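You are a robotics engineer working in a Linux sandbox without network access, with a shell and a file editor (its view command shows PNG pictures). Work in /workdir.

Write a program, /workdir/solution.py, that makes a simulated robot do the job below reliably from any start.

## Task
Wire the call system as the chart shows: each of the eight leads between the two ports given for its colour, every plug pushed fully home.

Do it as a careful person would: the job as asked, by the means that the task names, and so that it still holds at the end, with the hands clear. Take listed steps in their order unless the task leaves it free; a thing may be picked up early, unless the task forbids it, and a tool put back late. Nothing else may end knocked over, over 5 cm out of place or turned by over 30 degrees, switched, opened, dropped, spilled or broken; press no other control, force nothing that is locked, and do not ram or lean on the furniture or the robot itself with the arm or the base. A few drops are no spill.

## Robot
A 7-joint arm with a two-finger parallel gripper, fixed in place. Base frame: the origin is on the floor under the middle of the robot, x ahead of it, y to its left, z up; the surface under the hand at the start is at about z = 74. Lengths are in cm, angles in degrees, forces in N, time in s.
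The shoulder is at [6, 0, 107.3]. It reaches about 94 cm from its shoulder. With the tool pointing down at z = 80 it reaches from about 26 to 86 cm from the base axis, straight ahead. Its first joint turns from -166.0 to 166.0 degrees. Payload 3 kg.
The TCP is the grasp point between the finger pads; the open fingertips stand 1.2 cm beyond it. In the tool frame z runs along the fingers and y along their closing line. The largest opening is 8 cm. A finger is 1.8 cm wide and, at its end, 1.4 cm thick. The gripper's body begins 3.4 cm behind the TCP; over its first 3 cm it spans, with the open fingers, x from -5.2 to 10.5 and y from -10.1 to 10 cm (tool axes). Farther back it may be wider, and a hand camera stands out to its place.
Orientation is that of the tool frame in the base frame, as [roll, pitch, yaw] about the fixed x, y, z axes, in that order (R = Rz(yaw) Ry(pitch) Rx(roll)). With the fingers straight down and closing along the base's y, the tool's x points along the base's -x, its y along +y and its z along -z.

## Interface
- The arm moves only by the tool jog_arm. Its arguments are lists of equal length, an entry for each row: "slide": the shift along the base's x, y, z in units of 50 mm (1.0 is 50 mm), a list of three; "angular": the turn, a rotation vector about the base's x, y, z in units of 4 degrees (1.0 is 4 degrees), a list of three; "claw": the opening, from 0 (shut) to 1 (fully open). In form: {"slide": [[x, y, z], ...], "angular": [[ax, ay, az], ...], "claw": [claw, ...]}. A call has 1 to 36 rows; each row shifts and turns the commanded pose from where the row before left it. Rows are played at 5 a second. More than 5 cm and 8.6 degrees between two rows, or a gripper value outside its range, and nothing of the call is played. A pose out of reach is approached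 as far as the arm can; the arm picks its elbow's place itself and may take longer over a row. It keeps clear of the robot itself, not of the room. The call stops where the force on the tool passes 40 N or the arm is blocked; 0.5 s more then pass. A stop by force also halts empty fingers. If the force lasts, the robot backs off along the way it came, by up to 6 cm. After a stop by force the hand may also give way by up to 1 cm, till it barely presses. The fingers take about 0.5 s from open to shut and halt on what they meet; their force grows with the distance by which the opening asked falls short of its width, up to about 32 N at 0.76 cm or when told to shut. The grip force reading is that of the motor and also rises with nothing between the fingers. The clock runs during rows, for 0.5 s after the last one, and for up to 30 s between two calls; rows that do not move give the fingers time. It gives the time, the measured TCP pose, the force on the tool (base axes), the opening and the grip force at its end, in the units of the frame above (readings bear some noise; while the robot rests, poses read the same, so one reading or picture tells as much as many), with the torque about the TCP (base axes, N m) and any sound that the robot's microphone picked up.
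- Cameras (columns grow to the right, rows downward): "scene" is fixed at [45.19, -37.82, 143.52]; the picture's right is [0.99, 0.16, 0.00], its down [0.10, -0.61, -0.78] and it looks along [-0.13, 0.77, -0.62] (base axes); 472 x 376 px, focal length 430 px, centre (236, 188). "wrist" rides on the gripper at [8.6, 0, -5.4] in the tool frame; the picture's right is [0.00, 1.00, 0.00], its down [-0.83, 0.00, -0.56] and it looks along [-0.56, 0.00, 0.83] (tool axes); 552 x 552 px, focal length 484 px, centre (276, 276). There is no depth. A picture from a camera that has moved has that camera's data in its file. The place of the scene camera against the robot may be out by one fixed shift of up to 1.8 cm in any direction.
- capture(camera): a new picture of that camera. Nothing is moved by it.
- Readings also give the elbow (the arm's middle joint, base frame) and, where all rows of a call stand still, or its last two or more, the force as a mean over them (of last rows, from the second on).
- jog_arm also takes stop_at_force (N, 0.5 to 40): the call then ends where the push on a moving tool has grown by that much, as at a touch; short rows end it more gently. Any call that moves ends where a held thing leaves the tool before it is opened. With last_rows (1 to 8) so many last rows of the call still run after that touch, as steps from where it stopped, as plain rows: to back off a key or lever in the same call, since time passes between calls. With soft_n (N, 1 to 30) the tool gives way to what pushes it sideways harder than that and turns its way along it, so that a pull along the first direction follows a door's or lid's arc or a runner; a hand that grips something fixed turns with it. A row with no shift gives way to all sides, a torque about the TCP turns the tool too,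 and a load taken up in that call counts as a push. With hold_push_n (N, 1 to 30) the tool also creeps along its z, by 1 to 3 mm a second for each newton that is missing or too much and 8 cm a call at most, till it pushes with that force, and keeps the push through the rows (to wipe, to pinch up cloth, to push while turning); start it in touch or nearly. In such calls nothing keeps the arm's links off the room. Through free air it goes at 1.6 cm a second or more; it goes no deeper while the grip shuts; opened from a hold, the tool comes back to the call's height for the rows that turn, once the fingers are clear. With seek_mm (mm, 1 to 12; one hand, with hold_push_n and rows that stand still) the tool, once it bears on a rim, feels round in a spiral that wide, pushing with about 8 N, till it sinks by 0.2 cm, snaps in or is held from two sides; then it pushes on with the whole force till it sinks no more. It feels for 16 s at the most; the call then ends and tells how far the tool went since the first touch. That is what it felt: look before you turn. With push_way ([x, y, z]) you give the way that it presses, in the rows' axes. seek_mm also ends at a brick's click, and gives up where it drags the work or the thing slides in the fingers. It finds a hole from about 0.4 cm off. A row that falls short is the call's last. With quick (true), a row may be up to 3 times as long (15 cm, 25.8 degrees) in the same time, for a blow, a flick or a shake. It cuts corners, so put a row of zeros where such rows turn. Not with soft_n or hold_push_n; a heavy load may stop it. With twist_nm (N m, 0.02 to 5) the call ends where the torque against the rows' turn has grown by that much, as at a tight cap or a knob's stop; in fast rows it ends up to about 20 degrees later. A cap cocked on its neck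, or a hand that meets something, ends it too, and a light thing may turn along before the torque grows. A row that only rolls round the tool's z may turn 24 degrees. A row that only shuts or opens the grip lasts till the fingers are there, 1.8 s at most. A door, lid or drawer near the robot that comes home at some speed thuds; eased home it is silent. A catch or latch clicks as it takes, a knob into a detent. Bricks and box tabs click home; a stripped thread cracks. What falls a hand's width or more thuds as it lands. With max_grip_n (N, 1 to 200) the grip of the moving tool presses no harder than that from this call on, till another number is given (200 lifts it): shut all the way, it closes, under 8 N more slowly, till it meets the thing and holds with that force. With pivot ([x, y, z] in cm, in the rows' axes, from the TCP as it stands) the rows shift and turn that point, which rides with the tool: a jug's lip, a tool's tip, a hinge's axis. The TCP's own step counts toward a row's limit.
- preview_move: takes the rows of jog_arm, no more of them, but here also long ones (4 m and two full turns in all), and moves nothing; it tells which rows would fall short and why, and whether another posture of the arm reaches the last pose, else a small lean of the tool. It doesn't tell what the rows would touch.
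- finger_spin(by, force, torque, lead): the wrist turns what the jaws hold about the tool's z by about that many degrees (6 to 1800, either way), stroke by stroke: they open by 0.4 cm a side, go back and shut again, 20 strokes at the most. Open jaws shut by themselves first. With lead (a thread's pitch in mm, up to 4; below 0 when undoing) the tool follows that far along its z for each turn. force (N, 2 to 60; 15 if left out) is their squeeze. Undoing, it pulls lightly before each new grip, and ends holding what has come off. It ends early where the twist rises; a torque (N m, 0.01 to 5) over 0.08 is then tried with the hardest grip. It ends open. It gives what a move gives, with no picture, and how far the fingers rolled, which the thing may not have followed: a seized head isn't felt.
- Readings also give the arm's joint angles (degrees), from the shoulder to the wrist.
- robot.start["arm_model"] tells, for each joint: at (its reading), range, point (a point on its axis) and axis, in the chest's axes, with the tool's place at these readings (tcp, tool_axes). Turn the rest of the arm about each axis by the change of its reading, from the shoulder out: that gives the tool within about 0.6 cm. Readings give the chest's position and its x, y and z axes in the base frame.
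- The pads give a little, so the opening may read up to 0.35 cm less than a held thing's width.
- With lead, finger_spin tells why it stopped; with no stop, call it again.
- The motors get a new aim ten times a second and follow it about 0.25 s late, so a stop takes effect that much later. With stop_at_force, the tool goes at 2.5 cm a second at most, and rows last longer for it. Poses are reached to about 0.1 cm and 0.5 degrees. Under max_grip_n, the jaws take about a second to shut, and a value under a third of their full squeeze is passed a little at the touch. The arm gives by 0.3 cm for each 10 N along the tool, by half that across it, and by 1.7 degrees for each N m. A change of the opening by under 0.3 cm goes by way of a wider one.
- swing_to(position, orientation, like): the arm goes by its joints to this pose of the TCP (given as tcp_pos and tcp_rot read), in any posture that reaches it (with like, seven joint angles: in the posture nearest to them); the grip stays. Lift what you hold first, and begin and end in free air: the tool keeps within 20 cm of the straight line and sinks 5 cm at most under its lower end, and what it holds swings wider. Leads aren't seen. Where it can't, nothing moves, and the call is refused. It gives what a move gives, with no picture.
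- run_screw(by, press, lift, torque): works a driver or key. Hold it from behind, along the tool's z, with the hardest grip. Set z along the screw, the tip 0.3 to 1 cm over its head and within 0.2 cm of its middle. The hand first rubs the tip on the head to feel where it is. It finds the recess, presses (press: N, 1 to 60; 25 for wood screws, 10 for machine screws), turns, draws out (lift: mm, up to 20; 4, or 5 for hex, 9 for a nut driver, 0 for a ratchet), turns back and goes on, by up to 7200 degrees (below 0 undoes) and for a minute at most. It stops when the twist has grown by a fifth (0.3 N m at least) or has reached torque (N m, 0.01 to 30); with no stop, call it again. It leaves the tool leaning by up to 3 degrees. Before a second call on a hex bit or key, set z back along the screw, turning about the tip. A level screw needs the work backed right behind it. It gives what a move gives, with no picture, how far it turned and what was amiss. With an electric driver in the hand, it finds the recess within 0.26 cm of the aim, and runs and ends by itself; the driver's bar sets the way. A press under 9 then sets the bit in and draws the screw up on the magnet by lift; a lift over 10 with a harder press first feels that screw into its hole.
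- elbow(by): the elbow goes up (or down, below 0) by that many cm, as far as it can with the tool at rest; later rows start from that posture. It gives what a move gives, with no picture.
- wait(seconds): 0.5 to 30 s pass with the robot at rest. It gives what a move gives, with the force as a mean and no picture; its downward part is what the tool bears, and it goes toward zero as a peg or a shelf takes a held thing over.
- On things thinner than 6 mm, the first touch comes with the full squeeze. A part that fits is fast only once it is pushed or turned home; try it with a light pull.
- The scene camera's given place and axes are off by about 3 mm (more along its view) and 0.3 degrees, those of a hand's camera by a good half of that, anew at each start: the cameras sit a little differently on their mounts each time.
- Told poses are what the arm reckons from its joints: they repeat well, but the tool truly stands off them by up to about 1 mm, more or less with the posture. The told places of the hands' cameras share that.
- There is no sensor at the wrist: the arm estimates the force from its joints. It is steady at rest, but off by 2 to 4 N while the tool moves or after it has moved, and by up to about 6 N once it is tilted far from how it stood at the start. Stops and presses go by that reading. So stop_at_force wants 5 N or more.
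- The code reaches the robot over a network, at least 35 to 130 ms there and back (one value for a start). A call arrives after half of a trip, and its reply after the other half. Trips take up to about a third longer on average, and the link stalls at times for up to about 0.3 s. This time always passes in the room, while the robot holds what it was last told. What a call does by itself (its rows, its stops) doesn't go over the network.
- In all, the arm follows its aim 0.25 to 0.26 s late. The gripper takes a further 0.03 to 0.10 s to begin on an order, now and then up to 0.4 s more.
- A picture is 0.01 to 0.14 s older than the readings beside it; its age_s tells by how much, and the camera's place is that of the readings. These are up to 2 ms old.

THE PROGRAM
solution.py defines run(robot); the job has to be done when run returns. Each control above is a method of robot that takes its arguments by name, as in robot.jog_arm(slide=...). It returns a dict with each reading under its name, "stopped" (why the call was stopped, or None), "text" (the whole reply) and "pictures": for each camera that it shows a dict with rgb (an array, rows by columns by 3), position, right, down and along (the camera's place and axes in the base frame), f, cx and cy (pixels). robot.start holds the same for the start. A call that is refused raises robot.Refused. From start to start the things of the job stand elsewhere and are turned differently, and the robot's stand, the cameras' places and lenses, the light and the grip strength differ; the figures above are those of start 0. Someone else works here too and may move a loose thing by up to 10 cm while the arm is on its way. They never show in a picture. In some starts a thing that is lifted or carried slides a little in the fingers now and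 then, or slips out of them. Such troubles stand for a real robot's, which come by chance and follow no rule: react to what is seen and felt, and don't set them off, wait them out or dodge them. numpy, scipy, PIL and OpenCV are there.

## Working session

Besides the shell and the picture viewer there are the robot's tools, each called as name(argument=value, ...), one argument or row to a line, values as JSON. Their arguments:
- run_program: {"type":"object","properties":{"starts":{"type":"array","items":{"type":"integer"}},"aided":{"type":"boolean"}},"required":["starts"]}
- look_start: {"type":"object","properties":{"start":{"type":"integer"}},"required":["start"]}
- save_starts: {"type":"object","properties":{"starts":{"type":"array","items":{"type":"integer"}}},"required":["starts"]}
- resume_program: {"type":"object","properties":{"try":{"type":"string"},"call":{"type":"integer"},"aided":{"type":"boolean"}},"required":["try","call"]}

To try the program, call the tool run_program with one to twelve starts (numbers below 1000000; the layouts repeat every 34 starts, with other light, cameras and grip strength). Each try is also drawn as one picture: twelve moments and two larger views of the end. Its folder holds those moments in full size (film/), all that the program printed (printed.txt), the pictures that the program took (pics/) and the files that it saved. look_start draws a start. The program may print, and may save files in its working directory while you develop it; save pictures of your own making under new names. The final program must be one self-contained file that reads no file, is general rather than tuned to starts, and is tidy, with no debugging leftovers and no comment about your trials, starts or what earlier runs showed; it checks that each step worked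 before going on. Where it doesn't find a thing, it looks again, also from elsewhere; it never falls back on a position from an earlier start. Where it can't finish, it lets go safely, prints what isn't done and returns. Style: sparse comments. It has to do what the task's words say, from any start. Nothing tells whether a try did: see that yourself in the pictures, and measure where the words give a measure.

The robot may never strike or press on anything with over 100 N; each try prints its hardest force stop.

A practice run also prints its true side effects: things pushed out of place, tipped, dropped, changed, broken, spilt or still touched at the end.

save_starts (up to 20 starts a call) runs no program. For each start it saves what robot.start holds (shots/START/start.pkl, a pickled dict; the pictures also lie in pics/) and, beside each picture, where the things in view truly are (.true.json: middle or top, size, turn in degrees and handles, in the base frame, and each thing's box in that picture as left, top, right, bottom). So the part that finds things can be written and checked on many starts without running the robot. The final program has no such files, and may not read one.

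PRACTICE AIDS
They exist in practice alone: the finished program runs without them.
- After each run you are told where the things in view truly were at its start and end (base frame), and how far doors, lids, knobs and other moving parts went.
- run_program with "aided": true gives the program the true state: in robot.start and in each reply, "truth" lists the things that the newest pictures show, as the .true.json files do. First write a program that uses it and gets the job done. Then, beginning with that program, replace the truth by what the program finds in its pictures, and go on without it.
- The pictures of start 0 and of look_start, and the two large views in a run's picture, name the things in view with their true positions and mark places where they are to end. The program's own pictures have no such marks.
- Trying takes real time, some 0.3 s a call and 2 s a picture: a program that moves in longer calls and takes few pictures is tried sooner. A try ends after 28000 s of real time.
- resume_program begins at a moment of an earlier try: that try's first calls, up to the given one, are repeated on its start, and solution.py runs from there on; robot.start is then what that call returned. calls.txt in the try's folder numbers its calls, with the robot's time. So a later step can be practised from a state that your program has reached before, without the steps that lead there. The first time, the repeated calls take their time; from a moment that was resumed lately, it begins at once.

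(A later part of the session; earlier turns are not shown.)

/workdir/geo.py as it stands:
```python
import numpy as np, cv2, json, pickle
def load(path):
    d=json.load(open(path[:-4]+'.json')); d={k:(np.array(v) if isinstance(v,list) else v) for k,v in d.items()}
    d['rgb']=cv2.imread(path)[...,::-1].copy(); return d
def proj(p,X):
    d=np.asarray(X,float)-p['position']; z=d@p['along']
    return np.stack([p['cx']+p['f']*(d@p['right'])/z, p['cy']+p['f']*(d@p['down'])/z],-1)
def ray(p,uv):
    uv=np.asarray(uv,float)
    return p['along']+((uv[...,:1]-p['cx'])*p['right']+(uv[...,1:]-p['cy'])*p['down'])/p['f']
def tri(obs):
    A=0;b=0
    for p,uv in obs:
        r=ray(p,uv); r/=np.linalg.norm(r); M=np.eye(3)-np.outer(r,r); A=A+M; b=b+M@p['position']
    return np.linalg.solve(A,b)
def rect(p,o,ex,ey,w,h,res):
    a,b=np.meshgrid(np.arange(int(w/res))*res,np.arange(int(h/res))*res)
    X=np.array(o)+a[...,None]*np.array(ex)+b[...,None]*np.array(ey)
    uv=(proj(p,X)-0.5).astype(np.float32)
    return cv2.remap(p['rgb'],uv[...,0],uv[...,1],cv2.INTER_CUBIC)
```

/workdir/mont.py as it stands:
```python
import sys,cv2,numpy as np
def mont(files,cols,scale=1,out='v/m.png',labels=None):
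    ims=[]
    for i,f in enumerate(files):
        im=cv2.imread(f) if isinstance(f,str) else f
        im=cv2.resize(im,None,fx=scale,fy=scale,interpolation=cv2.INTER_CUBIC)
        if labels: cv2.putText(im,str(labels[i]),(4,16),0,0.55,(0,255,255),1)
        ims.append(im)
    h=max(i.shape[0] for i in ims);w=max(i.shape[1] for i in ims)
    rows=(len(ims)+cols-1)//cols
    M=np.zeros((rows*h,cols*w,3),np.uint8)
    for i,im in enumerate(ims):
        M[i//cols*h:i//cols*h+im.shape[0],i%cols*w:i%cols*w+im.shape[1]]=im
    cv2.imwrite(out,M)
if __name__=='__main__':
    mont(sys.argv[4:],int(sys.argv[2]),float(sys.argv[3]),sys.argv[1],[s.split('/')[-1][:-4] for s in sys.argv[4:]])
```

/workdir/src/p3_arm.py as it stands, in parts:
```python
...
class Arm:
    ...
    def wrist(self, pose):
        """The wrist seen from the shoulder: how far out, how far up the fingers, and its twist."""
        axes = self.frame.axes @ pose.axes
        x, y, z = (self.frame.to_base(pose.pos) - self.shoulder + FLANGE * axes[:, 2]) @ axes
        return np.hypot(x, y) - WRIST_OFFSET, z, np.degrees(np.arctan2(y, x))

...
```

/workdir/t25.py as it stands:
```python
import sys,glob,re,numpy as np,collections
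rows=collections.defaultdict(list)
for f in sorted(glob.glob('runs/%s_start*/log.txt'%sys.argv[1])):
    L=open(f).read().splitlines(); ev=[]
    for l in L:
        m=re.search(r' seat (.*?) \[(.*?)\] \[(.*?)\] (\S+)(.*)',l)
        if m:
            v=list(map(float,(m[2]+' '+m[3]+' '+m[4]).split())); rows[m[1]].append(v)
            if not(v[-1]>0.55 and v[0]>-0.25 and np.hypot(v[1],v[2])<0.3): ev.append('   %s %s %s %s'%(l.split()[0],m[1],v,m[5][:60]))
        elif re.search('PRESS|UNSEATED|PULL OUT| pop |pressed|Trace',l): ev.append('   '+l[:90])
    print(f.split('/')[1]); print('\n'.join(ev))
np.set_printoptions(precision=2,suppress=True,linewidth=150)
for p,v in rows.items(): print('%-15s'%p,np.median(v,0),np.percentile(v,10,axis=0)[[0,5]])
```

run_program(
  starts=[42,43,44,45,46,47,48,49,50,51,52,53],
)

```text
start 42: the program ran to its end; ended at 858 s after 423 calls; force stops 0; side effects: none; picture: runs/038_start42/film.png
truly, at the start (base frame, cm): white lead middle [1.3, 54.1, 74.2]; white plug middle [7.4, 64.4, 74.6], turned -41.0 degrees; white plug middle [10.7, 61.6, 74.6], turned -41.0 degrees; pink lead middle [14.3, 60.2, 74.3]; pink plug middle [21.4, 70.3, 74.6], turned -49.0 degrees; pink plug middle [24.3, 67.0, 74.6], turned -49.0 degrees; purple lead middle [17.9, 47.4, 74.3]; purple plug middle [25.0, 57.0, 74.6], turned -47.0 degrees; purple plug middle [28.0, 53.8, 74.6], turned -47.0 degrees; green lead middle [29.3, 35.9, 74.4]; green plug middle [31.7, 47.8, 74.6], turned -20.0 degrees; green plug middle [35.8, 46.4, 74.6], turned -20.0 degrees; red lead middle [39.6, 34.7, 74.5]; red plug middle [47.6, 43.7, 74.6], turned -58.0 degrees; red plug middle [49.9, 39.9, 74.6], turned -58.0 degrees; blue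 lead middle [32.3, 28.6, 74.3]
truly, at the end (base frame, cm): white lead middle [27.2, 52.3, 75.8]; white plug middle [30.8, 64.9, 77.5], turned -45.0 degrees; white plug middle [39.8, 55.8, 77.5], turned -45.0 degrees; pink lead middle [14.5, 66.2, 75.7]; pink plug middle [15.8, 80.2, 77.5], turned -45.0 degrees; pink plug middle [25.0, 71.0, 77.5], turned -45.0 degrees; purple lead middle [20.2, 62.0, 75.9]; purple plug middle [18.8, 76.8, 77.5], turned -46.0 degrees; purple plug middle [36.8, 58.9, 77.5], turned -45.0 degrees; green lead middle [31.5, 51.4, 76.2]; green plug middle [28.0, 68.0, 77.5], turned -44.0 degrees; green plug middle [43.1, 53.0, 77.5], turned -45.0 degrees; red lead middle [49.6, 32.7, 76.6]; red plug middle [49.0, 46.7, 77.5], turned -45.0 degrees; red plug middle [66.2, 29.5, 77.5], turned -45.0 degrees; blue lead middle [42.2, 40.2, 76.1]
All eight leads are plugged in.

start 43: the program ran to its end; ended at 928 s after 461 calls; force stops 0; side effects: none; picture: runs/038_start43/film.png
truly, at the start (base frame, cm): white lead middle [-6.3, 55.9, 74.2]; white plug middle [1.8, 64.8, 74.6], turned -53.0 degrees; white plug middle [4.5, 61.3, 74.6], turned -53.0 degrees; pink lead middle [4.5, 54.3, 74.3]; pink plug middle [13.1, 63.0, 74.6], turned -55.0 degrees; pink plug middle [15.6, 59.4, 74.6], turned -55.0 degrees; purple lead middle [13.5, 44.7, 74.3]; purple plug middle [22.4, 52.8, 74.6], turned -59.0 degrees; purple plug middle [24.7, 49.0, 74.6], turned -59.0 degrees; green lead middle [21.3, 38.0, 74.3]; green plug middle [29.9, 46.7, 74.6], turned -55.0 degrees; green plug middle [32.4, 43.1, 74.6], turned -55.0 degrees; red lead middle [31.0, 33.2, 74.3]; red plug middle [38.1, 42.9, 74.6], turned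 -46.0 degrees; red plug middle [41.1, 39.6, 74.6], turned -47.0 degrees; blue lead middle [29.0, 26.6, 74.4]
truly, at the end (base frame, cm): white lead middle [23.6, 48.8, 75.7]; white plug middle [27.2, 61.3, 77.4], turned -45.0 degrees; white plug middle [36.3, 52.3, 77.5], turned -45.0 degrees; pink lead middle [8.5, 64.0, 75.7]; pink plug middle [12.3, 76.6, 77.5], turned -45.0 degrees; pink plug middle [21.5, 67.5, 77.5], turned -46.0 degrees; purple lead middle [17.5, 57.3, 76.1]; purple plug middle [15.3, 73.3, 77.5], turned -45.0 degrees; purple plug middle [33.3, 55.3, 77.5], turned -45.0 degrees; green lead middle [24.4, 49.4, 75.7]; green plug middle [24.5, 64.5, 77.5], turned -45.0 degrees; green plug middle [39.5, 49.4, 77.5], turned -45.0 degrees; red lead middle [47.0, 27.4, 76.2]; red plug middle [45.4, 43.2, 77.6], turned -45.0 degrees; red plug middle [62.7, 25.9, 77.5], turned -45.0 degrees; blue lead middle [38.9, 33.6, 75.7]
All eight leads are plugged in.

start 44: the program ran to its end; ended at 1003 s after 491 calls; force stops 0; side effects: none; picture: runs/038_start44/film.png
truly, at the start (base frame, cm): white lead middle [-6.4, 51.9, 74.2]; white plug middle [2.2, 60.2, 74.6], turned -56.0 degrees; white plug middle [4.7, 56.6, 74.6], turned -56.0 degrees; pink lead middle [3.2, 51.6, 74.3]; pink plug middle [12.3, 60.1, 74.6], turned -62.0 degrees; pink plug middle [14.4, 56.2, 74.6], turned -62.0 degrees; purple lead middle [15.9, 38.3, 74.3]; purple plug middle [19.1, 49.9, 74.6], turned -26.0 degrees; purple plug middle [23.1, 47.9, 74.6], turned -27.0 degrees; green lead middle [25.2, 39.9, 74.3]; green plug middle [32.6, 49.9, 74.6], turned -48.0 degrees; green plug middle [35.4, 46.5, 74.6], turned -48.0 degrees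; red lead middle [24.9, 31.1, 74.3]; red plug middle [33.9, 39.0, 74.6], turned -60.0 degrees; red plug middle [36.2, 35.2, 74.6], turned -60.0 degrees; blue lead middle [39.1, 21.3, 74.4]
truly, at the end (base frame, cm): white lead middle [23.8, 48.7, 75.9]; white plug middle [27.2, 61.3, 77.5], turned -45.0 degrees; pink lead middle [9.0, 63.5, 75.7]; pink plug middle [12.3, 76.6, 77.5], turned -45.0 degrees; pink plug middle [21.5, 67.5, 77.5], turned -45.0 degrees; purple lead middle [17.6, 57.3, 75.9]; purple plug middle [15.3, 73.3, 77.5], turned -44.0 degrees; purple plug middle [33.2, 55.4, 77.5], turned -46.0 degrees; green lead middle [24.4, 49.3, 75.8]; green plug middle [24.5, 64.5, 77.5], turned -45.0 degrees; red lead middle [47.1, 27.4, 76.1]; blue lead middle [39.2, 33.3, 75.7]; orange lead middle [52.9, 19.6, 75.7]; yellow lead middle [54.0, 19.4, 76.0]
All eight leads are plugged in.

start 45: the program ran to its end; ended at 938 s after 469 calls; force stops 0; side effects: none; picture: runs/038_start45/film.png
truly, at the start (base frame, cm): white lead middle [60.5, -1.0, 74.3]; white plug middle [71.6, -5.6, 74.6], turned -123.0 degrees; white plug middle [69.2, -9.3, 74.6], turned -123.0 degrees; pink lead middle [47.9, 0.0, 74.2]; pink plug middle [58.5, -6.2, 74.6], turned -131.0 degrees; pink plug middle [55.6, -9.6, 74.6], turned -131.0 degrees; purple lead middle [49.8, -13.5, 74.3]; purple plug middle [60.2, -19.5, 74.6], turned -130.0 degrees; purple plug middle [57.4, -22.8, 74.6], turned -130.0 degrees; green lead middle [40.9, -22.8, 74.3]; green plug middle [52.0, -27.4, 74.6], turned -118.0 degrees; green plug middle [49.9, -31.3, 74.6], turned -118.0 degrees; red lead middle [31.1, -26.9, 74.3]; red plug middle [43.1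, -28.3, 74.6], turned -107.0 degrees; red plug middle [41.7, -32.5, 74.6], turned -107.0 degrees; blue lead middle [22.4, -30.8, 74.3]
truly, at the end (base frame, cm): white lead middle [53.2, -19.6, 75.6]; white plug middle [64.9, -23.7, 77.5], turned -136.0 degrees; white plug middle [55.8, -32.8, 77.5], turned -135.0 degrees; pink lead middle [67.1, -5.5, 75.7]; pink plug middle [80.2, -8.8, 77.5], turned -135.0 degrees; pink plug middle [71.0, -17.9, 77.5], turned -135.0 degrees; purple lead middle [60.8, -14.0, 76.1]; purple plug middle [76.8, -11.8, 77.6], turned -135.0 degrees; purple plug middle [58.9, -29.7, 77.5], turned -135.0 degrees; green lead middle [53.3, -20.5, 75.7]; green plug middle [68.0, -20.9, 77.5], turned -135.0 degrees; green plug middle [53.0, -36.0, 77.5], turned -135.0 degrees; red lead middle [32.1, -42.6, 76.1]; red plug middle [46.7, -41.9, 77.5], turned -135.0 degrees; red plug middle [29.5, -59.2, 77.5], turned -136.0 degrees; blue lead middle [35.9, -37.5, 75.8]
All eight leads are plugged in.

start 46: the program ran to its end; ended at 1378 s after 716 calls; force stops 0; side effects: none; picture: runs/038_start46/film.png
truly, at the start (base frame, cm): white lead middle [-1.2, 59.2, 74.3]; pink lead middle [17.6, 48.8, 74.3]; pink plug middle [21.8, 60.3, 74.6], turned -31.0 degrees; purple lead middle [19.0, 39.0, 74.3]; purple plug middle [22.9, 50.3, 74.6], turned -29.0 degrees; purple plug middle [26.7, 48.2, 74.6], turned -29.0 degrees; green lead middle [25.0, 33.6, 74.4]; green plug middle [30.5, 44.5, 74.6], turned -35.0 degrees; green plug middle [34.0, 41.8, 74.6], turned -44.0 degrees; red lead middle [28.7, 30.5, 74.3]; red plug middle [39.5, 35.5, 74.6], turned -74.0 degrees; red plug middle [40.8, 31.3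, 74.6], turned -76.0 degrees; blue lead middle [43.6, 19.5, 74.3]; blue plug middle [47.2, 29.8, 74.6], turned -8.0 degrees; blue plug middle [51.5, 29.2, 74.6], turned -8.0 degrees; orange lead middle [41.9, 8.6, 74.3]
truly, at the end (base frame, cm): white lead middle [27.1, 45.6, 75.7]; white plug middle [30.8, 57.8, 77.5], turned -45.0 degrees; white plug middle [39.9, 48.7, 77.5], turned -45.0 degrees; pink lead middle [15.6, 58.7, 76.5]; pink plug middle [15.8, 73.0, 77.5], turned -45.0 degrees; pink plug middle [25.0, 63.9, 77.5], turned -45.0 degrees; purple lead middle [21.0, 53.8, 75.8]; purple plug middle [18.8, 69.7, 77.4], turned -45.0 degrees; purple plug middle [36.8, 51.8, 77.5], turned -46.0 degrees; green lead middle [28.1, 45.7, 75.7]; green plug middle [28.0, 60.9, 77.5], turned -44.0 degrees; green plug middle [43.0, 45.9, 77.5], turned -45.0 degrees; red lead middle [49.9, 24.3, 75.9]; red plug middle [49.0, 39.6, 77.5], turned -45.0 degrees; red plug middle [66.1, 22.4, 77.5], turned -49.0 degrees; blue lead middle [42.1, 31.1, 75.5]
All eight leads are plugged in.

start 47: the program ran to its end; ended at 1190 s after 585 calls; force stops 0; side effects: none; picture: runs/038_start47/film.png
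truly, at the start (base frame, cm): white lead middle [-1.9, 61.1, 74.3]; white plug middle [6.7, 69.4, 74.6], turned -56.0 degrees; white plug middle [9.1, 65.7, 74.6], turned -56.0 degrees; pink lead middle [4.4, 43.5, 74.3]; pink plug middle [10.7, 54.0, 74.6], turned -42.0 degrees; pink plug middle [14.0, 51.0, 74.6], turned -41.0 degrees; purple lead middle [14.3, 53.0, 74.3]; purple plug middle [19.3, 63.9, 74.6], turned -35.0 degrees; purple plug middle [22.9, 61.3, 74.6], turned -35.0 degrees; green lead middle [24.1, 42.9, 74.3]; green plug middle [31.2, 52.9, 74.6], turned -46.0 degrees; green plug middle [34.3, 49.7, 74.6], turned -46.0 degrees; red lead middle [31.3, 27.0, 74.3]; red plug middle [32.7, 38.9, 74.6], turned -18.0 degrees; red plug middle [36.9, 37.6, 74.6], turned -18.0 degrees; blue lead middle [40.6, 20.3, 74.3]
truly, at the end (base frame, cm): white lead middle [23.7, 48.8, 75.8]; white plug middle [27.2, 61.3, 77.6], turned -44.0 degrees; white plug middle [36.3, 52.3, 77.5], turned -46.0 degrees; pink lead middle [8.6, 63.9, 75.8]; pink plug middle [12.3, 76.6, 77.5], turned -45.0 degrees; pink plug middle [21.5, 67.4, 77.5], turned -45.0 degrees; purple lead middle [17.3, 57.6, 76.0]; purple plug middle [15.3, 73.3, 77.5], turned -44.0 degrees; purple plug middle [33.2, 55.3, 77.5], turned -45.0 degrees; green lead middle [24.5, 49.3, 75.7]; green plug middle [24.5, 64.5, 77.5], turned -45.0 degrees; green plug middle [39.5, 49.4, 77.5], turned -45.0 degrees; red lead middle [47.1, 27.4, 76.1]; red plug middle [45.5, 43.1, 77.5], turned -44.0 degrees; red plug middle [62.7, 25.9, 77.5], turned -46.0 degrees; blue lead middle [39.1, 33.4, 75.8]
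All eight leads are plugged in.

start 48: the program ran to its end; ended at 1095 s after 541 calls; force stops 0; side effects: none; picture: runs/038_start48/film.png
truly, at the start (base frame, cm): white lead middle [10.9, 51.0, 74.2]; white plug middle [12.4, 62.9, 74.6], turned -18.0 degrees; white plug middle [16.6, 61.6, 74.6], turned -18.0 degrees; pink lead middle [14.6, 65.4, 74.6]; pink plug middle [25.2, 71.2, 74.6], turned -71.0 degrees; pink plug middle [26.7, 67.1, 74.6], turned -71.0 degrees; purple lead middle [24.1, 50.7, 74.3]; purple plug middle [31.9, 59.8, 74.6], turned -51.0 degrees; purple plug middle [34.7, 56.4, 74.6], turned -51.0 degrees; green lead middle [31.8, 43.7, 74.3]; green plug middle [39.0, 53.6, 74.6], turned -47.0 degrees; green plug middle [42.0, 50.4, 74.6], turned -47.0 degrees; red lead middle [38.6, 38.5, 74.3]; red plug middle [48.4, 45.6, 74.6], turned -65.0 degrees; red plug middle [50.2, 41.6, 74.6], turned -65.0 degrees; blue lead middle [49.0, 25.1, 74.3]
truly, at the end (base frame, cm): white lead middle [32.6, 55.0, 75.9]; white plug middle [37.8, 64.9, 77.5], turned -45.0 degrees; white plug middle [46.9, 55.9, 77.5], turned -46.0 degrees; pink lead middle [23.0, 65.7, 76.2]; pink plug middle [22.9, 80.2, 77.5], turned -45.0 degrees; pink plug middle [32.1, 71.0, 77.5], turned -45.0 degrees; purple lead middle [30.0, 60.5, 76.1]; purple plug middle [25.9, 76.8, 77.5], turned -44.0 degrees; purple plug middle [43.9, 58.9, 77.5], turned -45.0 degrees; green lead middle [34.1, 54.3, 75.6]; green plug middle [35.1, 68.0, 77.5], turned -45.0 degrees; green plug middle [50.1, 53.0, 77.5], turned -46.0 degrees; red lead middle [57.5, 31.2, 76.1]; red plug middle [56.0, 46.7, 77.5], turned -45.0 degrees; red plug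 middle [73.3, 29.5, 77.5], turned -45.0 degrees; blue lead middle [50.2, 36.6, 75.7]
All eight leads are plugged in.

start 49: the program ran to its end; ended at 1047 s after 512 calls; force stops 0; side effects: none; picture: runs/038_start49/film.png
truly, at the start (base frame, cm): white lead middle [8.1, 63.6, 74.3]; white plug middle [14.1, 74.0, 74.6], turned -40.0 degrees; white plug middle [17.4, 71.2, 74.6], turned -40.0 degrees; pink lead middle [17.5, 58.7, 74.3]; pink plug middle [24.3, 68.9, 74.6], turned -44.0 degrees; pink plug middle [27.5, 65.8, 74.6], turned -44.0 degrees; purple lead middle [25.4, 52.7, 74.3]; purple plug middle [31.0, 63.3, 74.6], turned -39.0 degrees; purple plug middle [34.5, 60.5, 74.6], turned -39.0 degrees; green lead middle [32.1, 47.1, 74.3]; green plug middle [41.4, 55.2, 74.6], turned -59.0 degrees; green plug middle [43.6, 51.4, 74.6], turned -59.0 degrees; red lead middle [43.1, 31.6, 74.3]; red plug middle [46.6, 43.2, 74.6], turned -27.0 degrees; red plug middle [50.5, 41.1, 74.6], turned -27.0 degrees; blue lead middle [49.6, 20.7, 74.5]
truly, at the end (base frame, cm): white lead middle [34.4, 52.2, 75.9]; white plug middle [37.9, 64.9, 77.5], turned -45.0 degrees; pink lead middle [21.5, 66.2, 75.7]; pink plug middle [22.9, 80.2, 77.5], turned -44.0 degrees; pink plug middle [32.1, 71.0, 77.5], turned -45.0 degrees; purple lead middle [27.2, 62.1, 75.9]; purple plug middle [25.9, 76.8, 77.5], turned -45.0 degrees; purple plug middle [43.8, 58.9, 77.5], turned -46.0 degrees; green lead middle [35.6, 52.5, 75.8]; green plug middle [35.1, 68.0, 77.5], turned -45.0 degrees; red plug middle [73.3, 29.5, 77.5], turned -45.0 degrees; blue lead middle [49.4, 37.2, 75.7]; orange plug middle [76.3, 26.5, 77.5], turned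 -45.0 degrees; yellow plug middle [79.3, 23.7, 77.5], turned -47.0 degrees
All eight leads are plugged in.

start 50: the program ran to its end; ended at 899 s after 444 calls; force stops 1, the hardest at 40 N; side effects: none; picture: runs/038_start50/film.png
truly, at the start (base frame, cm): white lead middle [29.3, 39.4, 74.2]; white plug middle [41.0, 36.4, 74.6], turned -115.0 degrees; white plug middle [39.1, 32.4, 74.6], turned -115.0 degrees; pink lead middle [39.7, 25.7, 74.3]; pink plug middle [51.5, 29.2, 74.6], turned -84.0 degrees; pink plug middle [52.0, 24.9, 74.6], turned -84.0 degrees; purple lead middle [39.9, 13.1, 74.3]; purple plug middle [51.7, 15.2, 74.6], turned -91.0 degrees; purple plug middle [51.6, 10.8, 74.6], turned -91.0 degrees; green lead middle [37.2, 4.7, 74.3]; green plug middle [49.3, 6.8, 74.6], turned -91.0 degrees; green plug middle [49.3, 2.4, 74.6], turned -91.0 degrees; red lead middle [42.0, -6.2, 74.3]; red plug middle [52.6, -9.4, 74.6], turned -102.0 degrees; red plug middle [51.7, -13.7, 74.6], turned -102.0 degrees; blue lead middle [33.3, -18.4, 74.3]
truly, at the end (base frame, cm): white lead middle [46.2, 12.8, 75.8]; white plug middle [57.6, 19.1, 77.5], turned -90.0 degrees; white plug middle [57.6, 6.3, 77.5], turned -90.0 degrees; pink lead middle [47.0, 31.8, 75.7]; pink plug middle [57.9, 40.5, 77.5], turned -89.0 degrees; pink plug middle [57.9, 27.5, 77.5], turned -89.0 degrees; purple lead middle [48.1, 24.6, 76.0]; purple plug middle [57.6, 36.0, 77.5], turned -91.0 degrees; purple plug middle [57.6, 10.6, 77.5], turned -91.0 degrees; green lead middle [47.1, 12.6, 75.9]; green plug middle [57.9, 23.3, 77.5], turned -90.0 degrees; green plug middle [57.9, 2.0, 77.5], turned -90.0 degrees; red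 lead middle [48.0, -17.9, 76.0]; red plug middle [57.7, -6.6, 77.5], turned -90.0 degrees; red plug middle [57.7, -31.0, 77.5], turned -90.0 degrees; blue lead middle [46.2, -8.6, 75.9]
All eight leads are plugged in.

start 51: the program ran to its end; ended at 885 s after 420 calls; force stops 0; side effects: none; picture: runs/038_start51/film.png
truly, at the start (base frame, cm): white lead middle [6.5, 58.0, 74.2]; white plug middle [11.8, 68.8, 74.6], turned -35.0 degrees; white plug middle [15.1, 66.3, 74.6], turned -40.0 degrees; pink lead middle [10.9, 53.0, 74.4]; pink plug middle [21.7, 58.9, 74.6], turned -71.0 degrees; pink plug middle [22.9, 54.8, 74.6], turned -70.0 degrees; purple lead middle [27.8, 48.6, 74.3]; purple plug middle [31.6, 59.7, 74.6], turned -33.0 degrees; purple plug middle [35.6, 57.9, 74.6], turned -34.0 degrees; green lead middle [28.2, 41.6, 74.4]; green plug middle [36.3, 49.7, 74.6], turned -56.0 degrees; green plug middle [40.0, 46.8, 74.6], turned -63.0 degrees; red lead middle [40.5, 36.4, 74.3]; red plug middle [46.2, 47.0, 74.6], turned -39.0 degrees; red plug middle [49.7, 44.2, 74.6], turned -39.0 degrees; blue lead middle [46.8, 31.5, 74.3]
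truly, at the end (base frame, cm): white lead middle [34.4, 52.2, 75.9]; white plug middle [37.8, 64.9, 77.6], turned -45.0 degrees; white plug middle [46.9, 55.8, 77.5], turned -45.0 degrees; pink lead middle [19.1, 67.5, 75.8]; pink plug middle [22.9, 80.2, 77.5], turned -45.0 degrees; pink plug middle [32.1, 71.0, 77.5], turned -45.0 degrees; purple lead middle [28.0, 61.0, 75.8]; purple plug middle [25.9, 76.8, 77.5], turned -45.0 degrees; purple plug middle [43.8, 58.9, 77.5], turned -46.0 degrees; green lead middle [35.0, 52.8, 75.8]; green plug middle [35.1, 68.0, 77.5], turned -45.0 degrees; red lead middle [56.1, 34.0, 76.5]; red plug middle [56.0, 46.8, 77.5], turned -47.0 degrees; blue lead middle [50.3, 36.5, 75.8]; blue plug middle [53.1, 49.9, 77.5], turned -45.0 degrees; blue plug middle [62.2, 40.8, 77.5], turned -45.0 degrees
All eight leads are plugged in.

start 52: the program ran to its end; ended at 925 s after 485 calls; force stops 0; side effects: none; picture: runs/038_start52/film.png
truly, at the start (base frame, cm): white lead middle [6.6, 61.0, 74.3]; white plug middle [13.1, 71.1, 74.6], turned -43.0 degrees; white plug middle [16.3, 68.1, 74.6], turned -43.0 degrees; pink lead middle [8.9, 52.1, 74.3]; pink plug middle [19.8, 57.7, 74.6], turned -73.0 degrees; pink plug middle [21.1, 53.4, 74.6], turned -73.0 degrees; purple lead middle [22.0, 44.2, 74.3]; purple plug middle [29.1, 53.8, 74.6], turned -47.0 degrees; purple plug middle [32.1, 50.6, 74.6], turned -47.0 degrees; green lead middle [33.4, 40.1, 74.3]; green plug middle [40.8, 49.9, 74.6], turned -47.0 degrees; green plug middle [43.8, 46.7, 74.6], turned -47.0 degrees; red lead middle [35.1, 30.6, 74.3]; red plug middle [42.0, 40.5, 74.6], turned -46.0 degrees; red plug middle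 [45.1, 37.4, 74.6], turned -46.0 degrees; blue lead middle [47.9, 24.6, 74.3]
truly, at the end (base frame, cm): white lead middle [30.4, 49.1, 75.8]; white plug middle [43.4, 52.3, 77.5], turned -45.0 degrees; pink lead middle [15.6, 64.0, 75.7]; pink plug middle [28.6, 67.5, 77.5], turned -45.0 degrees; purple lead middle [24.6, 57.2, 76.2]; purple plug middle [40.3, 55.3, 77.5], turned -46.0 degrees; green lead middle [31.5, 49.3, 75.7]; green plug middle [31.5, 64.5, 77.5], turned -45.0 degrees; green plug middle [46.6, 49.4, 77.5], turned -45.0 degrees; red lead middle [56.9, 26.4, 76.5]; red plug middle [52.5, 43.2, 77.4], turned -44.0 degrees; red plug middle [69.8, 25.8, 77.5], turned -42.0 degrees; blue lead middle [48.6, 33.9, 76.0]; blue plug middle [49.6, 46.3, 77.5], turned -45.0 degrees; blue plug middle [58.7, 37.3, 77.5], turned -45.0 degrees; orange lead middle [59.5, 20.2, 75.8]
All eight leads are plugged in.

start 53: the program ran to its end; ended at 1005 s after 513 calls; force stops 0; side effects: none; picture: runs/038_start53/film.png
truly, at the start (base frame, cm): white lead middle [47.2, 45.3, 74.3]; white plug middle [59.1, 47.1, 74.6], turned -92.0 degrees; white plug middle [59.0, 42.7, 74.6], turned -92.0 degrees; pink lead middle [44.8, 38.5, 74.3]; pink plug middle [57.1, 38.5, 74.6], turned -100.0 degrees; pink plug middle [56.3, 34.2, 74.6], turned -101.0 degrees; purple lead middle [47.0, 31.0, 74.3]; purple plug middle [59.0, 29.2, 74.6], turned -112.0 degrees; purple plug middle [57.3, 25.1, 74.6], turned -112.0 degrees; green lead middle [45.3, 10.0, 74.4]; green plug middle [54.2, 18.3, 74.6], turned -56.0 degrees; green plug middle [56.7, 14.6, 74.6], turned -62.0 degrees; red lead middle [44.6, 2.1, 74.4]; red plug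 middle [55.3, 5.9, 74.6], turned -87.0 degrees; red plug middle [57.2, 2.0, 74.6], turned -79.0 degrees; blue lead middle [41.0, -5.7, 74.3]
truly, at the end (base frame, cm): white lead middle [51.2, 23.3, 75.9]; white plug middle [62.6, 29.1, 77.5], turned -91.0 degrees; pink lead middle [51.2, 44.0, 75.7]; pink plug middle [62.9, 50.5, 77.5], turned -90.0 degrees; pink plug middle [62.9, 37.5, 77.5], turned -90.0 degrees; purple lead middle [52.9, 33.3, 75.9]; purple plug middle [62.6, 46.0, 77.5], turned -90.0 degrees; purple plug middle [62.6, 20.7, 77.5], turned -91.0 degrees; green lead middle [52.1, 22.8, 75.8]; green plug middle [62.9, 33.3, 77.5], turned -90.0 degrees; red lead middle [52.6, -8.6, 76.0]; blue lead middle [51.3, 1.1, 75.7]
All eight leads are plugged in.
```

```bash
cd /workdir && python3 sl.py '038_start*' | head -80; python3 t25.py 038 | head -60; python3 t23.py 038 | tail -20
```

```text
== runs/038_start42/log.txt ['849', '#116']
   13 #3  order (blue yellow orange red purple white pink green)
  ok: blue blue yellow yellow orange orange red red purple purple white white pink pink green
   766 #92 green 1 #95(-12.7 9.3 0.5 y52 p-1 r-5) g0.24 TAKE1.08 insT SEATED sound LINE 16 !reach SWING !reach
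== runs/038_start43/log.txt ['919', '#125']
   14 #3  order (blue yellow orange red green white pink purple)
  ok: blue blue
   147 #24 yellow 1 #27(-6.9 -37.5 0.5 y-35 p2 r-0) g0.07 TAKE1.55 ! None(-9 -31 12) !left(-9 -31 12) LOST
  ok: yellow yellow orange orange red
   413 #55 red 2 #58(-4.8 -4.0 0.5 y52 p-1 r2) g1.12 #61p0.20@-8 -8 b4.6 TAKE0.36 spot -12 -9
  ok: red green green white white pink pink purple purple
== runs/038_start44/log.txt ['993', '#138']
   13 #3  order (yellow orange red blue pink purple green white)
  ok: yellow yellow orange orange red red blue blue pink pink purple purple green green
   726 #84 white 1 #87(-20.5 31.2 0.5 y-12 p-5 r-7) g1.41 #90(-19.4 34.2 0.5 y-13 p-3 r-0) g8.44 #93p0.10@-24 32 b3.1 TAKE0.36 spot -22 26
  ok: white
   833 #100 white 1 #103(-19.5 34.8 0.5 y64 p-3 r13) g1.61 #106p0.34@-22 29 b6.1 !F(-21 29 2) TAKE-1
   870 #108 white 1 #111(-19.6 34.6 0.6 y90 p1 r11) g2.57 #114p0.36@-20 28 b7.1 TAKE0.36 spot -12 24
  ok: white
== runs/038_start45/log.txt ['929', '#130']
   14 #3  order (orange blue yellow red pink green white purple)
  ok: orange orange blue blue yellow yellow
   327 #44 red 1 #47(-13.5 -1.6 0.6 y46 p1 r-2) g1.00 #50(-13.7 0.1 0.6 y28 p3 r2) g4.27 TAKE0.00
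   369 #52 red 1 #55(-13.2 -1.1 0.6 y55 p1 r-5) g1.09 #58(-14.1 1.0 0.6 y32 p2 r2) g2.05 #61p0.15@-15 -4 b3.1 TAKE0.52 spot -20 -4
  ok: red red pink pink green green white white purple purple
== runs/038_start46/log.txt ['1368', '#210']
   13 #3  order (yellow orange red blue pink purple green white)
  ok: yellow yellow orange orange red
   292 #39 red 1 #42(-4.0 -9.2 0.5 y13 p-1 r2) g7.48 #45p0.25@-7 -10 b3.1 TAKE0.53 spot -16 -14
  ok: red blue
   449 #60 blue 1 #63(-1.7 -16.7 0.7 y59 p1 r-4) gnone #66p0.55@-10 -19 b10.1 TAKE0.36 spot -12 -14 !F(-16 -14 2) !F(-15 -15 1)
   495 #69 blue 2 #72(-2.5 -18.8 0.6 y31 p2 r1) gnone #75p0.40@-9 -19 b7.6 TAKE0.36 spot -8 -17
   539 #77 blue 1 #80(-2.6 -18.4 0.6 y25 p2 r0) gnone #83p0.34@-9 -19 b7.1 PULL OUT computer NET g0.00 TAKE1.51 !POP(-5 -3 4) LIFTED [-24.15 -7.35 14.06] spot -18 -3
  ok: blue blue pink pink purple purple green green
   1011 #130 white 1 #133(-12.7 36.0 0.5 y-20 p-2 r-2) g0.18 TAKE1.51 !F(-14 21 13) LOW WAY !F(-12 17 6) spot -11 23
  ok: white
   1124 #143 white 3 #146(-8.3 32.0 0.5 y48 p1 r8) g1.95 #149p0.86@-11 30 b3.1 TAKE0.36 spot -23 21 !F(-17 25 2)
   1173 #151 white 1 #154(-5.4 26.1 0.5 y39 p-1 r6) g4.29 #157p0.49@-8 24 b3.1 TAKE0.36 spot -17 31 !F(-14 27 2)
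  ok: white*
== runs/038_start47/log.txt ['1181', '#167']
   13 #3  order (yellow orange red blue green white purple pink)
  ok: yellow
   98 #19 yellow 1 #22(-6.2 -35.3 0.6 y-7 p1 r-2) g0.00 TAKE1.51 insF0.60 0.02 0.43 pushF pushF spot -12 -32
  ok: yellow orange
   267 #36 orange 1 #39(-10.1 -22.6 0.6 y28 p-0 r-3) g0.90 !F(-11 -23 3) TAKE-1
   295 #41 orange 1 #44(-10.3 -21.4 0.5 y44 p1 r-3) g0.58 !F(-10 -22 2) TAKE-1
  ok: orange red red blue blue green green white white
   772 #91 purple 1 #94(-4.5 21.7 0.6 y10 p-1 r4) g13.81 #97(-5.2 26.0 0.6 y10 p-0 r4) g0.52 #100p0.63@-11 20 b7.1 TAKE0.34 spot -11 30
   828 #102 purple 1 #105(-10.7 31.2 0.6 y20 p-0 r2) g8.17 #108(-10.2 28.8 0.5 y4 p-1 r4) g8.72 #111p0.70@-15 30 b4.1 #114p0.70@-15 28 b4.6 TAKE0.34 spot -16 22
  ok: purple purple
   987 #126 pink 1 #129(-13.8 20.2 0.6 y6 p0 r8) g28.19 #132(-12.9 19.0 1.1 y11 p-6 r9) g2.96 #135p0.33@-19 20 b5.1 TAKE0.35 spot -19 29
  ok: pink pink
== runs/038_start48/log.txt ['1085', '#157']
   14 #3  order (yellow orange red blue green purple white pink)
  ok: yellow yellow orange orange red
   314 #45 red 2 #48(-3.9 -7.6 0.6 y22 p4 r2) gnone #51p0.15@-7 -9 b3.1 TAKE0.35 spot -26 -11
  ok: red blue
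   480 #66 blue 2 #69(-31.9 -11.3 0.4 y127 p-3 r-12) g1.30 #72p0.07@-30 -13 b2.6 TAKE0.57 spot -26 -8
  ok: blue green green purple purple white white
   890 #111 pink 1 #114(-6.6 29.0 0.6 y29 p1 r20) g2.72 #117(-8.4 30.4 0.7 y44 p2 r-4) g3.30 #120p1.75@-11 26 b5.6 #123p1.03@-13 22 b10.1 #126p0.77@-15 25 b8.6 TAKE0.32 spot -14 32
  ok: pink
   1002 #133 pink 1 #136(-12.9 33.6 0.6 y42 p0 r2) g0.00 TAKE1.06 insT SEATED sender SOUND 16 !reach SWING !reach
== runs/038_start49/log.txt ['1038', '#143']
   14 #3  order (blue yellow orange red green purple white pink)
  ok: blue
   102 #19 blue 1 #22(-7.5 -8.0 0.5 y23 p-3 r0) g10.29 #25p0.50@-16 -12 b9.1 TAKE0.35 spot -15 0 !F(-23 -4 2)
   153 #27 blue 1 #30(-11.4 -3.7 0.4 y33 p-4 r-4) g1.78 #33p0.45@-14 -5 b3.1 TAKE0.37 spot -13 -9
  ok: blue yellow yellow orange orange
   435 #60 red 1 #63(-12.2 -2.2 0.5 y41 p2 r1) g1.30 #66(-12.2 -0.6 0.6 y29 p1 r-2) g11.64 #69p0.70@-15 -5 b4.1 #72p0.28@-18 -3 b6.1 TAKE0.35 spot -18 1
  ok: red red green green purple purple white white pink
   957 #119 pink 1 #122(-5.5 32.4 0.6 y4 p-0 r4) g0.22 TAKE1.10 insT SEATED sender SOUND 16 !reach SWING !reach
== runs/038_start50/log.txt ['890', '#122']
   14 #3  order (orange yellow red blue purple white pink green)
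  ok: orange orange yellow yellow red red blue
   382 #52 blue 1 #55(-12.9 -16.5 0.5 y-51 p-3 r4) g1.46 #58p0.21@-16 -12 b5.6 TAKE0.35 spot -20 -13 !LIM40(-25 -11 1)
  ok: blue purple purple white white pink pink green green
== runs/038_start51/log.txt ['876', '#113']
   14 #3  order (yellow orange red blue purple green white pink)
  ok: yellow yellow orange orange red red blue blue purple purple green green white white pink
   793 #89 pink 1 #92(-18.6 22.4 0.6 y-75 p-0 r4) g0.39 TAKE1.05 insT SEATED sound SCREEN 16 !reach SWING !reach
038_start42
   821 sender SOUND [-0.42, -0.05, 0.18, 1.32, 14.33, 0.8]  
038_start43

038_start44

038_start45

038_start46
   551 #83 PULL OUT computer NET
   573 #88   !move [-4.68 -2.82 4.47] pop (2.90 -3.40 1.30) None
   1280 sender VIDEO [-0.15, -1.18, -0.1, 19.77, 2.42, 0.95]  
   1283 sender VIDEO [-0.16, -1.19, -0.14, 19.99, 2.83, 0.92]  
   1308 #189 PRESS sender VIDEO
   1329 #192 pressed [-1.64 35.53 4.35] (-4.90 -12.30 2.80) None
038_start47

038_start48
   1055 sender SOUND [-0.41, -0.03, 0.2, 0.74, 15.21, 0.77]  
038_start49
   1007 sender SOUND [-0.4, -0.09, 0.09, 2.35, 17.28, 0.75]  
038_start50

038_start51
   847 sender SOUND [-0.35, 0.02, 0.03, 0.11, 15.11, 0.77]  
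038_start52
   849 computer POWER [-0.05, -0.32, -0.05, 5.58, 2.7, 0.83]  
   852 computer POWER [-0.01, -0.31, -0.01, 5.61, 2.18, 0.82]  
   862 #118 PRESS computer POWER
   880 #121 pressed [-1.76 -7.10 4.42] (-12.60 -10.60 6.00) None
038_start53

sender SOUND    [ 0.04 -0.03  0.12  0.45 -0.52  0.89] [-0.4   0.77]
sender VIDEO    [ 0.12 -0.02 -0.01  0.13  0.21  0.93] [-0.08  0.91]
sound SCREEN    [-0.06  0.    0.03 -0.03  1.45  0.83] [-0.14  0.82]
sound LINE      [ 0.03 -0.02 -0.04  0.21  1.31  0.83] [-0.02  0.82]
sound USB       [ 0.06 -0.04  0.07  1.01 -2.94  0.87] [0.02 0.86]
computer VIDEO  [ 0.04  0.04 -0.02 -0.43  1.85  0.89] [0.02 0.88]
computer USB    [ 0.14 -0.01  0.05  0.84 -0.43  0.85] [0.11 0.82]
computer SOUND  [ 0.01  0.03 -0.02 -0.18  2.02  0.83] [-0.02  0.81]
computer NET    [ 0.06 -0.01 -0.01  0.04  1.61  0.85] [0.03 0.84]
computer POWER  [ 0.   -0.01 -0.05  0.43  1.09  0.83] [-0.02  0.82]
hub NET 1       [0.06 0.   0.04 0.03 0.72 0.87] [0.03 0.87]
hub NET 2       [ 0.01 -0.02  0.04  0.43  1.35  0.88] [-0.01  0.87]
hub POWER       [-0.03  0.01  0.01  0.15  1.44  0.83] [-0.06  0.83]
power OUT 1     [-0.01  0.01  0.05 -0.28  0.44  0.84] [-0.08  0.82]
power OUT 2     [-0.04  0.01  0.01 -0.12  0.77  0.83] [-0.09  0.81]
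power NET       [ 0.04  0.01 -0.03 -0.08  0.71  0.88] [0.01 0.87]
('038_start47', '282', 'orange', 0.9, -0.46, 0.0, 6, -1.0, 'stop')
('038_start47', '312', 'orange', 0.58, -0.06, 0.0, 6, -1.0, 'stop')
('038_start52', '770', 'purple', 0.4, -0.05, 0.0, 6, -1.0, 'stop')
-----
False 0.00 {'seat': 1}
False 0.05 {'seat': 6}
False 0.10 {'seat': 3}
False 0.25 {'seat': 6}
False 0.30 {'seat': 75, 'lost': 1, 'other': 1, 'insF': 1}
False 0.35 {'seat': 3, 'stop': 1}
False 0.40 {'seat': 2}
True -0.30 {'miss': 1}
True 0.00 {'seat': 3}
True 0.05 {'seat': 1}
True 0.10 {'seat': 3}
True 0.15 {'seat': 1}
True 0.20 {'seat': 4}
True 0.25 {'seat': 78, 'stop': 1}
True 0.30 {'seat': 5, 'stop': 1}
True 0.35 {'seat': 1}
```

View /workdir/runs/038_start46/film.png

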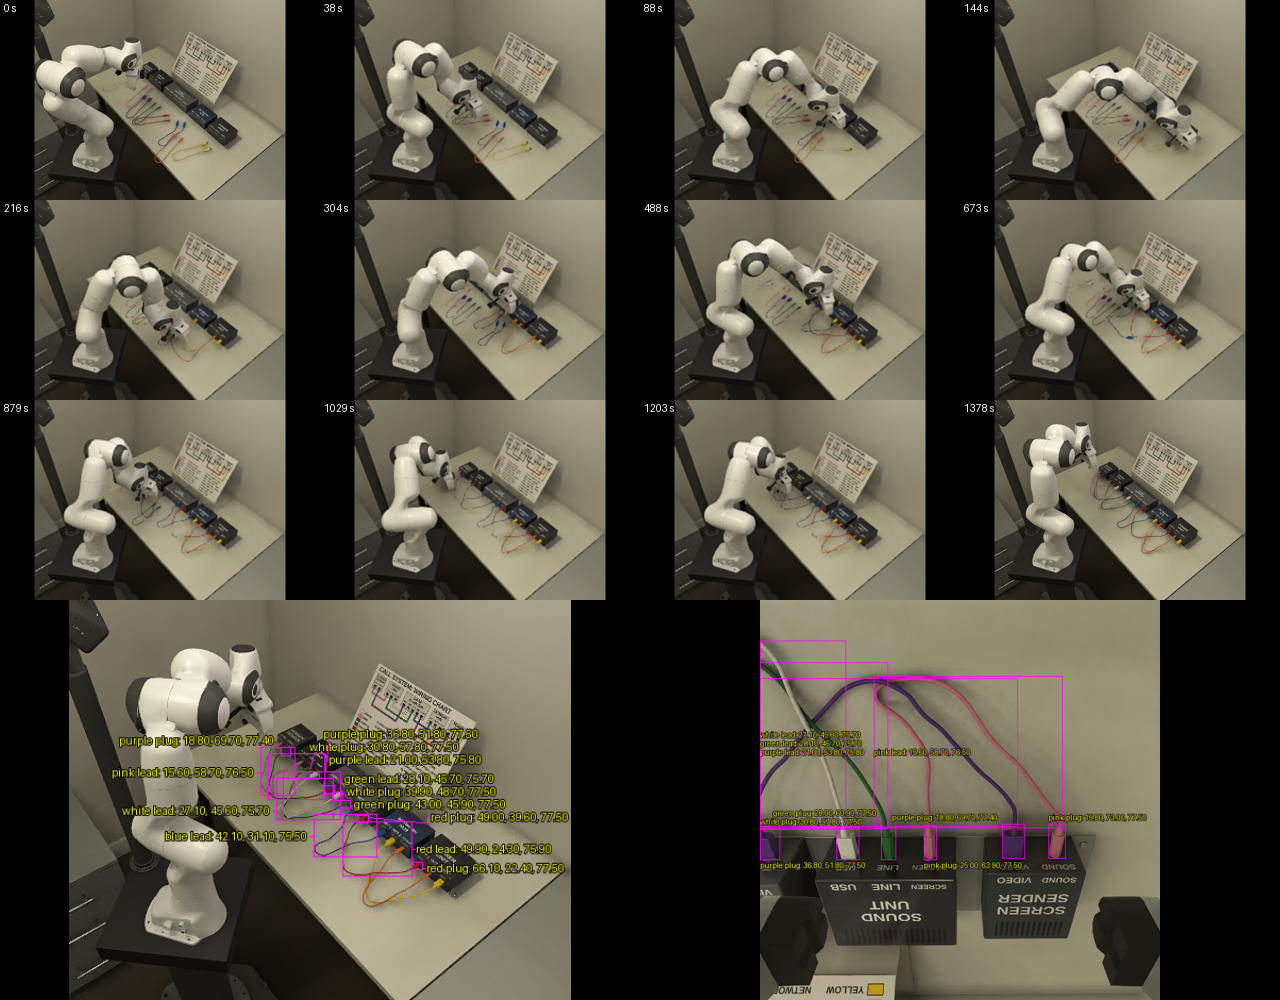

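```bash
cd /workdir && grep -n -B8 -A4 "40 N\|passed" runs/038_start50/log.txt | cut -c1-260 | head -40; grep -n -i -B4 -A3 "stopp" runs/038_start50/calls.txt | grep -v "seek" | cut -c1-220 | head -5; head -5 runs/038_start50/calls.txt | cut -c1-300; cat lr.py | head -30
```

```text
53-370 #51 insert True [-0.04 -0.00 -0.08] it sank and bears again, or is h
54-370 #51 SEATED computer NET 7
55-382 #52 find blue 1 (([-12.87 -16.52 0.51 -52.92] 0.84))
56-387 #55 inspect blue [-12.91 -16.52 0.54 -51.17 -3.00 4.10] 0.76 
57-387 #55 grip 1.46 rel [-1.55 0.16 1.11] skew -12.00 gap 3.00 lean 20 entry [0.00 0.00]
58-393 #58 pinch 0.21 [-16.25 -12.05 1.28] [-53.17 -0.00] gap 1.57 head/behind (-53.17 5.60) entry [0.00 0.00]
59-404 #58 take 0.35 [0.09 -0.05 -0.03] (0.10 -0.60 4.80)
60-405 #58 spot -20.00 -13.00 hand [-25.08 -10.63 1.35] [-25.00 -0.00] 0.83
61:412 #59   !move [-25.04 -10.62 1.33] None (0.00 -1.60 2.30) stopped in row 2: the force on the tool passed its limit at 40 N (the readings are from after the stop); the commanded pose is now the measured one
62-427 #60 find blue 1 (([-23.29 -15.67 0.57 -77.37] 0.90))
63-433 #63 inspect blue [-23.25 -15.67 0.48 -75.40 -3.25 3.02] 0.85 
64-433 #63 grip 0.13 rel [-0.45 0.05 0.97] skew 0.00 gap 2.58 lean 6 entry [0.00 0.00]
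65-444 #63 take 1.52 [-0.00 -0.07 0.02] (-0.70 -1.60 1.30)
1 4.1 s jog_arm
2 7.1 s jog_arm
3 7.1 s capture
4 9.3 s jog_arm
5 9.3 s capture
import glob,pickle,sys,numpy as np,cv2
from geo import load
from mont import mont
class Run:
    def __init__(s,d):
        s.d=d if d.startswith('runs') else glob.glob('runs/'+d)[0]
        s.fs=sorted(glob.glob(s.d+'/pics/*wrist.png'),key=lambda f:int(f.split('/')[-1].split('_')[0]))[1:]
        s.ev=pickle.load(open(s.d+'/events.pkl','rb')) if glob.glob(s.d+'/events.pkl') else []
    def pic(s,i): return load(s.fs[i])
    def img(s,i,g=1.4): return (cv2.imread(s.fs[i])*g).clip(0,255).astype(np.uint8)
    def sight(s,i):
        import sol
        o,yaw,m,tb=[e for e in s.ev if e[0]=='rig'][-1][2]
        return sol.Sight(s.pic(i),sol.Frame(o[0],o[1],yaw,o[2]),m,tb)
if __name__=='__main__':
    ims=[];lab=[]
    for a in sys.argv[3:]:
        d,idx=a.split(':'); r=Run(d)
        for i in idx.split(','): ims.append(r.img(int(i))); lab.append(r.d.split('start')[1]+'#'+i)
    mont(ims,int(sys.argv[1]),float(sys.argv[2]),'v/a.png',lab)
```

```bash
cd /workdir && grep -l "LIM40" /dev/null; python3 sl.py '03[0-8]_start*' | grep -o ".\{60\}!LIM40([^)]*)" | head -30
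```

```text
1 #69p0.37@-14 -19 b2.6 TAKE0.59 spot -21 -14 !F(-17 -18 2) !LIM40(-17 -18 2)
 1 #42(-2.7 -15.3 0.6 y18 p3 r1) gnone #45p0.22@-7 -17 b4.6 !LIM40(-7 -17 1)
00(-17.2 22.0 0.6 y-72 p-0 r-2) g1.19 #103p0.15@-18 26 b4.1 !LIM40(-19 26 1)
73 p-22 r-1) gnone #123p0.34@-9 -8 b4.6 TAKE0.34 spot -16 0 !LIM40(-20 2 1)
  996 #137 purple 2 #140(-16.6 25.5 0.7 y40 p-2 r-12) g0.61 !LIM40(-17 25 3)
d 1 #54(-3.9 -3.4 0.5 y52 p0 r-2) gnone #57p0.33@-6 -7 b4.1 !LIM40(-7 -6 1)
 1 #103(-3.1 4.9 0.5 y-53 p1 r3) gnone #106p0.57@-8 11 b7.6 !LIM40(-8 11 1)
1 p-3 r4) g1.46 #58p0.21@-16 -12 b5.6 TAKE0.35 spot -20 -13 !LIM40(-25 -11 1)
```

```bash
cd /workdir && cat > endm.py <<'E'
import glob,sys,cv2,numpy as np
from mont import mont
ims=[];lab=[]
for d in sorted(glob.glob('runs/'+sys.argv[1]))[int(sys.argv[2]):int(sys.argv[3])]:
    fs=sorted(glob.glob(d+'/pics/*wrist.png'),key=lambda f:int(f.split('/')[-1].split('_')[0]))
    for f in fs[-3:]:
        im=cv2.imread(f); im=(im*(170/np.percentile(im,80))).clip(0,255).astype(np.uint8)
        ims.append(im[60:460]); lab.append(d.split('start')[1])
mont(ims,3,1.0,'v/a.png',lab)
E
python3 endm.py '038_start*' 0 4; cp v/a.png v/e1.png; python3 endm.py '038_start*' 4 8; cp v/a.png v/e2.png; python3 endm.py '038_start*' 8 12; cp v/a.png v/e3.png; cat mont.py
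```

```text
import sys,cv2,numpy as np
def mont(files,cols,scale=1,out='v/m.png',labels=None):
    ims=[]
    for i,f in enumerate(files):
        im=cv2.imread(f) if isinstance(f,str) else f
        im=cv2.resize(im,None,fx=scale,fy=scale,interpolation=cv2.INTER_CUBIC)
        if labels: cv2.putText(im,str(labels[i]),(4,16),0,0.55,(0,255,255),1)
        ims.append(im)
    h=max(i.shape[0] for i in ims);w=max(i.shape[1] for i in ims)
    rows=(len(ims)+cols-1)//cols
    M=np.zeros((rows*h,cols*w,3),np.uint8)
    for i,im in enumerate(ims):
        M[i//cols*h:i//cols*h+im.shape[0],i%cols*w:i%cols*w+im.shape[1]]=im
    cv2.imwrite(out,M)
if __name__=='__main__':
    mont(sys.argv[4:],int(sys.argv[2]),float(sys.argv[3]),sys.argv[1],[s.split('/')[-1][:-4] for s in sys.argv[4:]])
```

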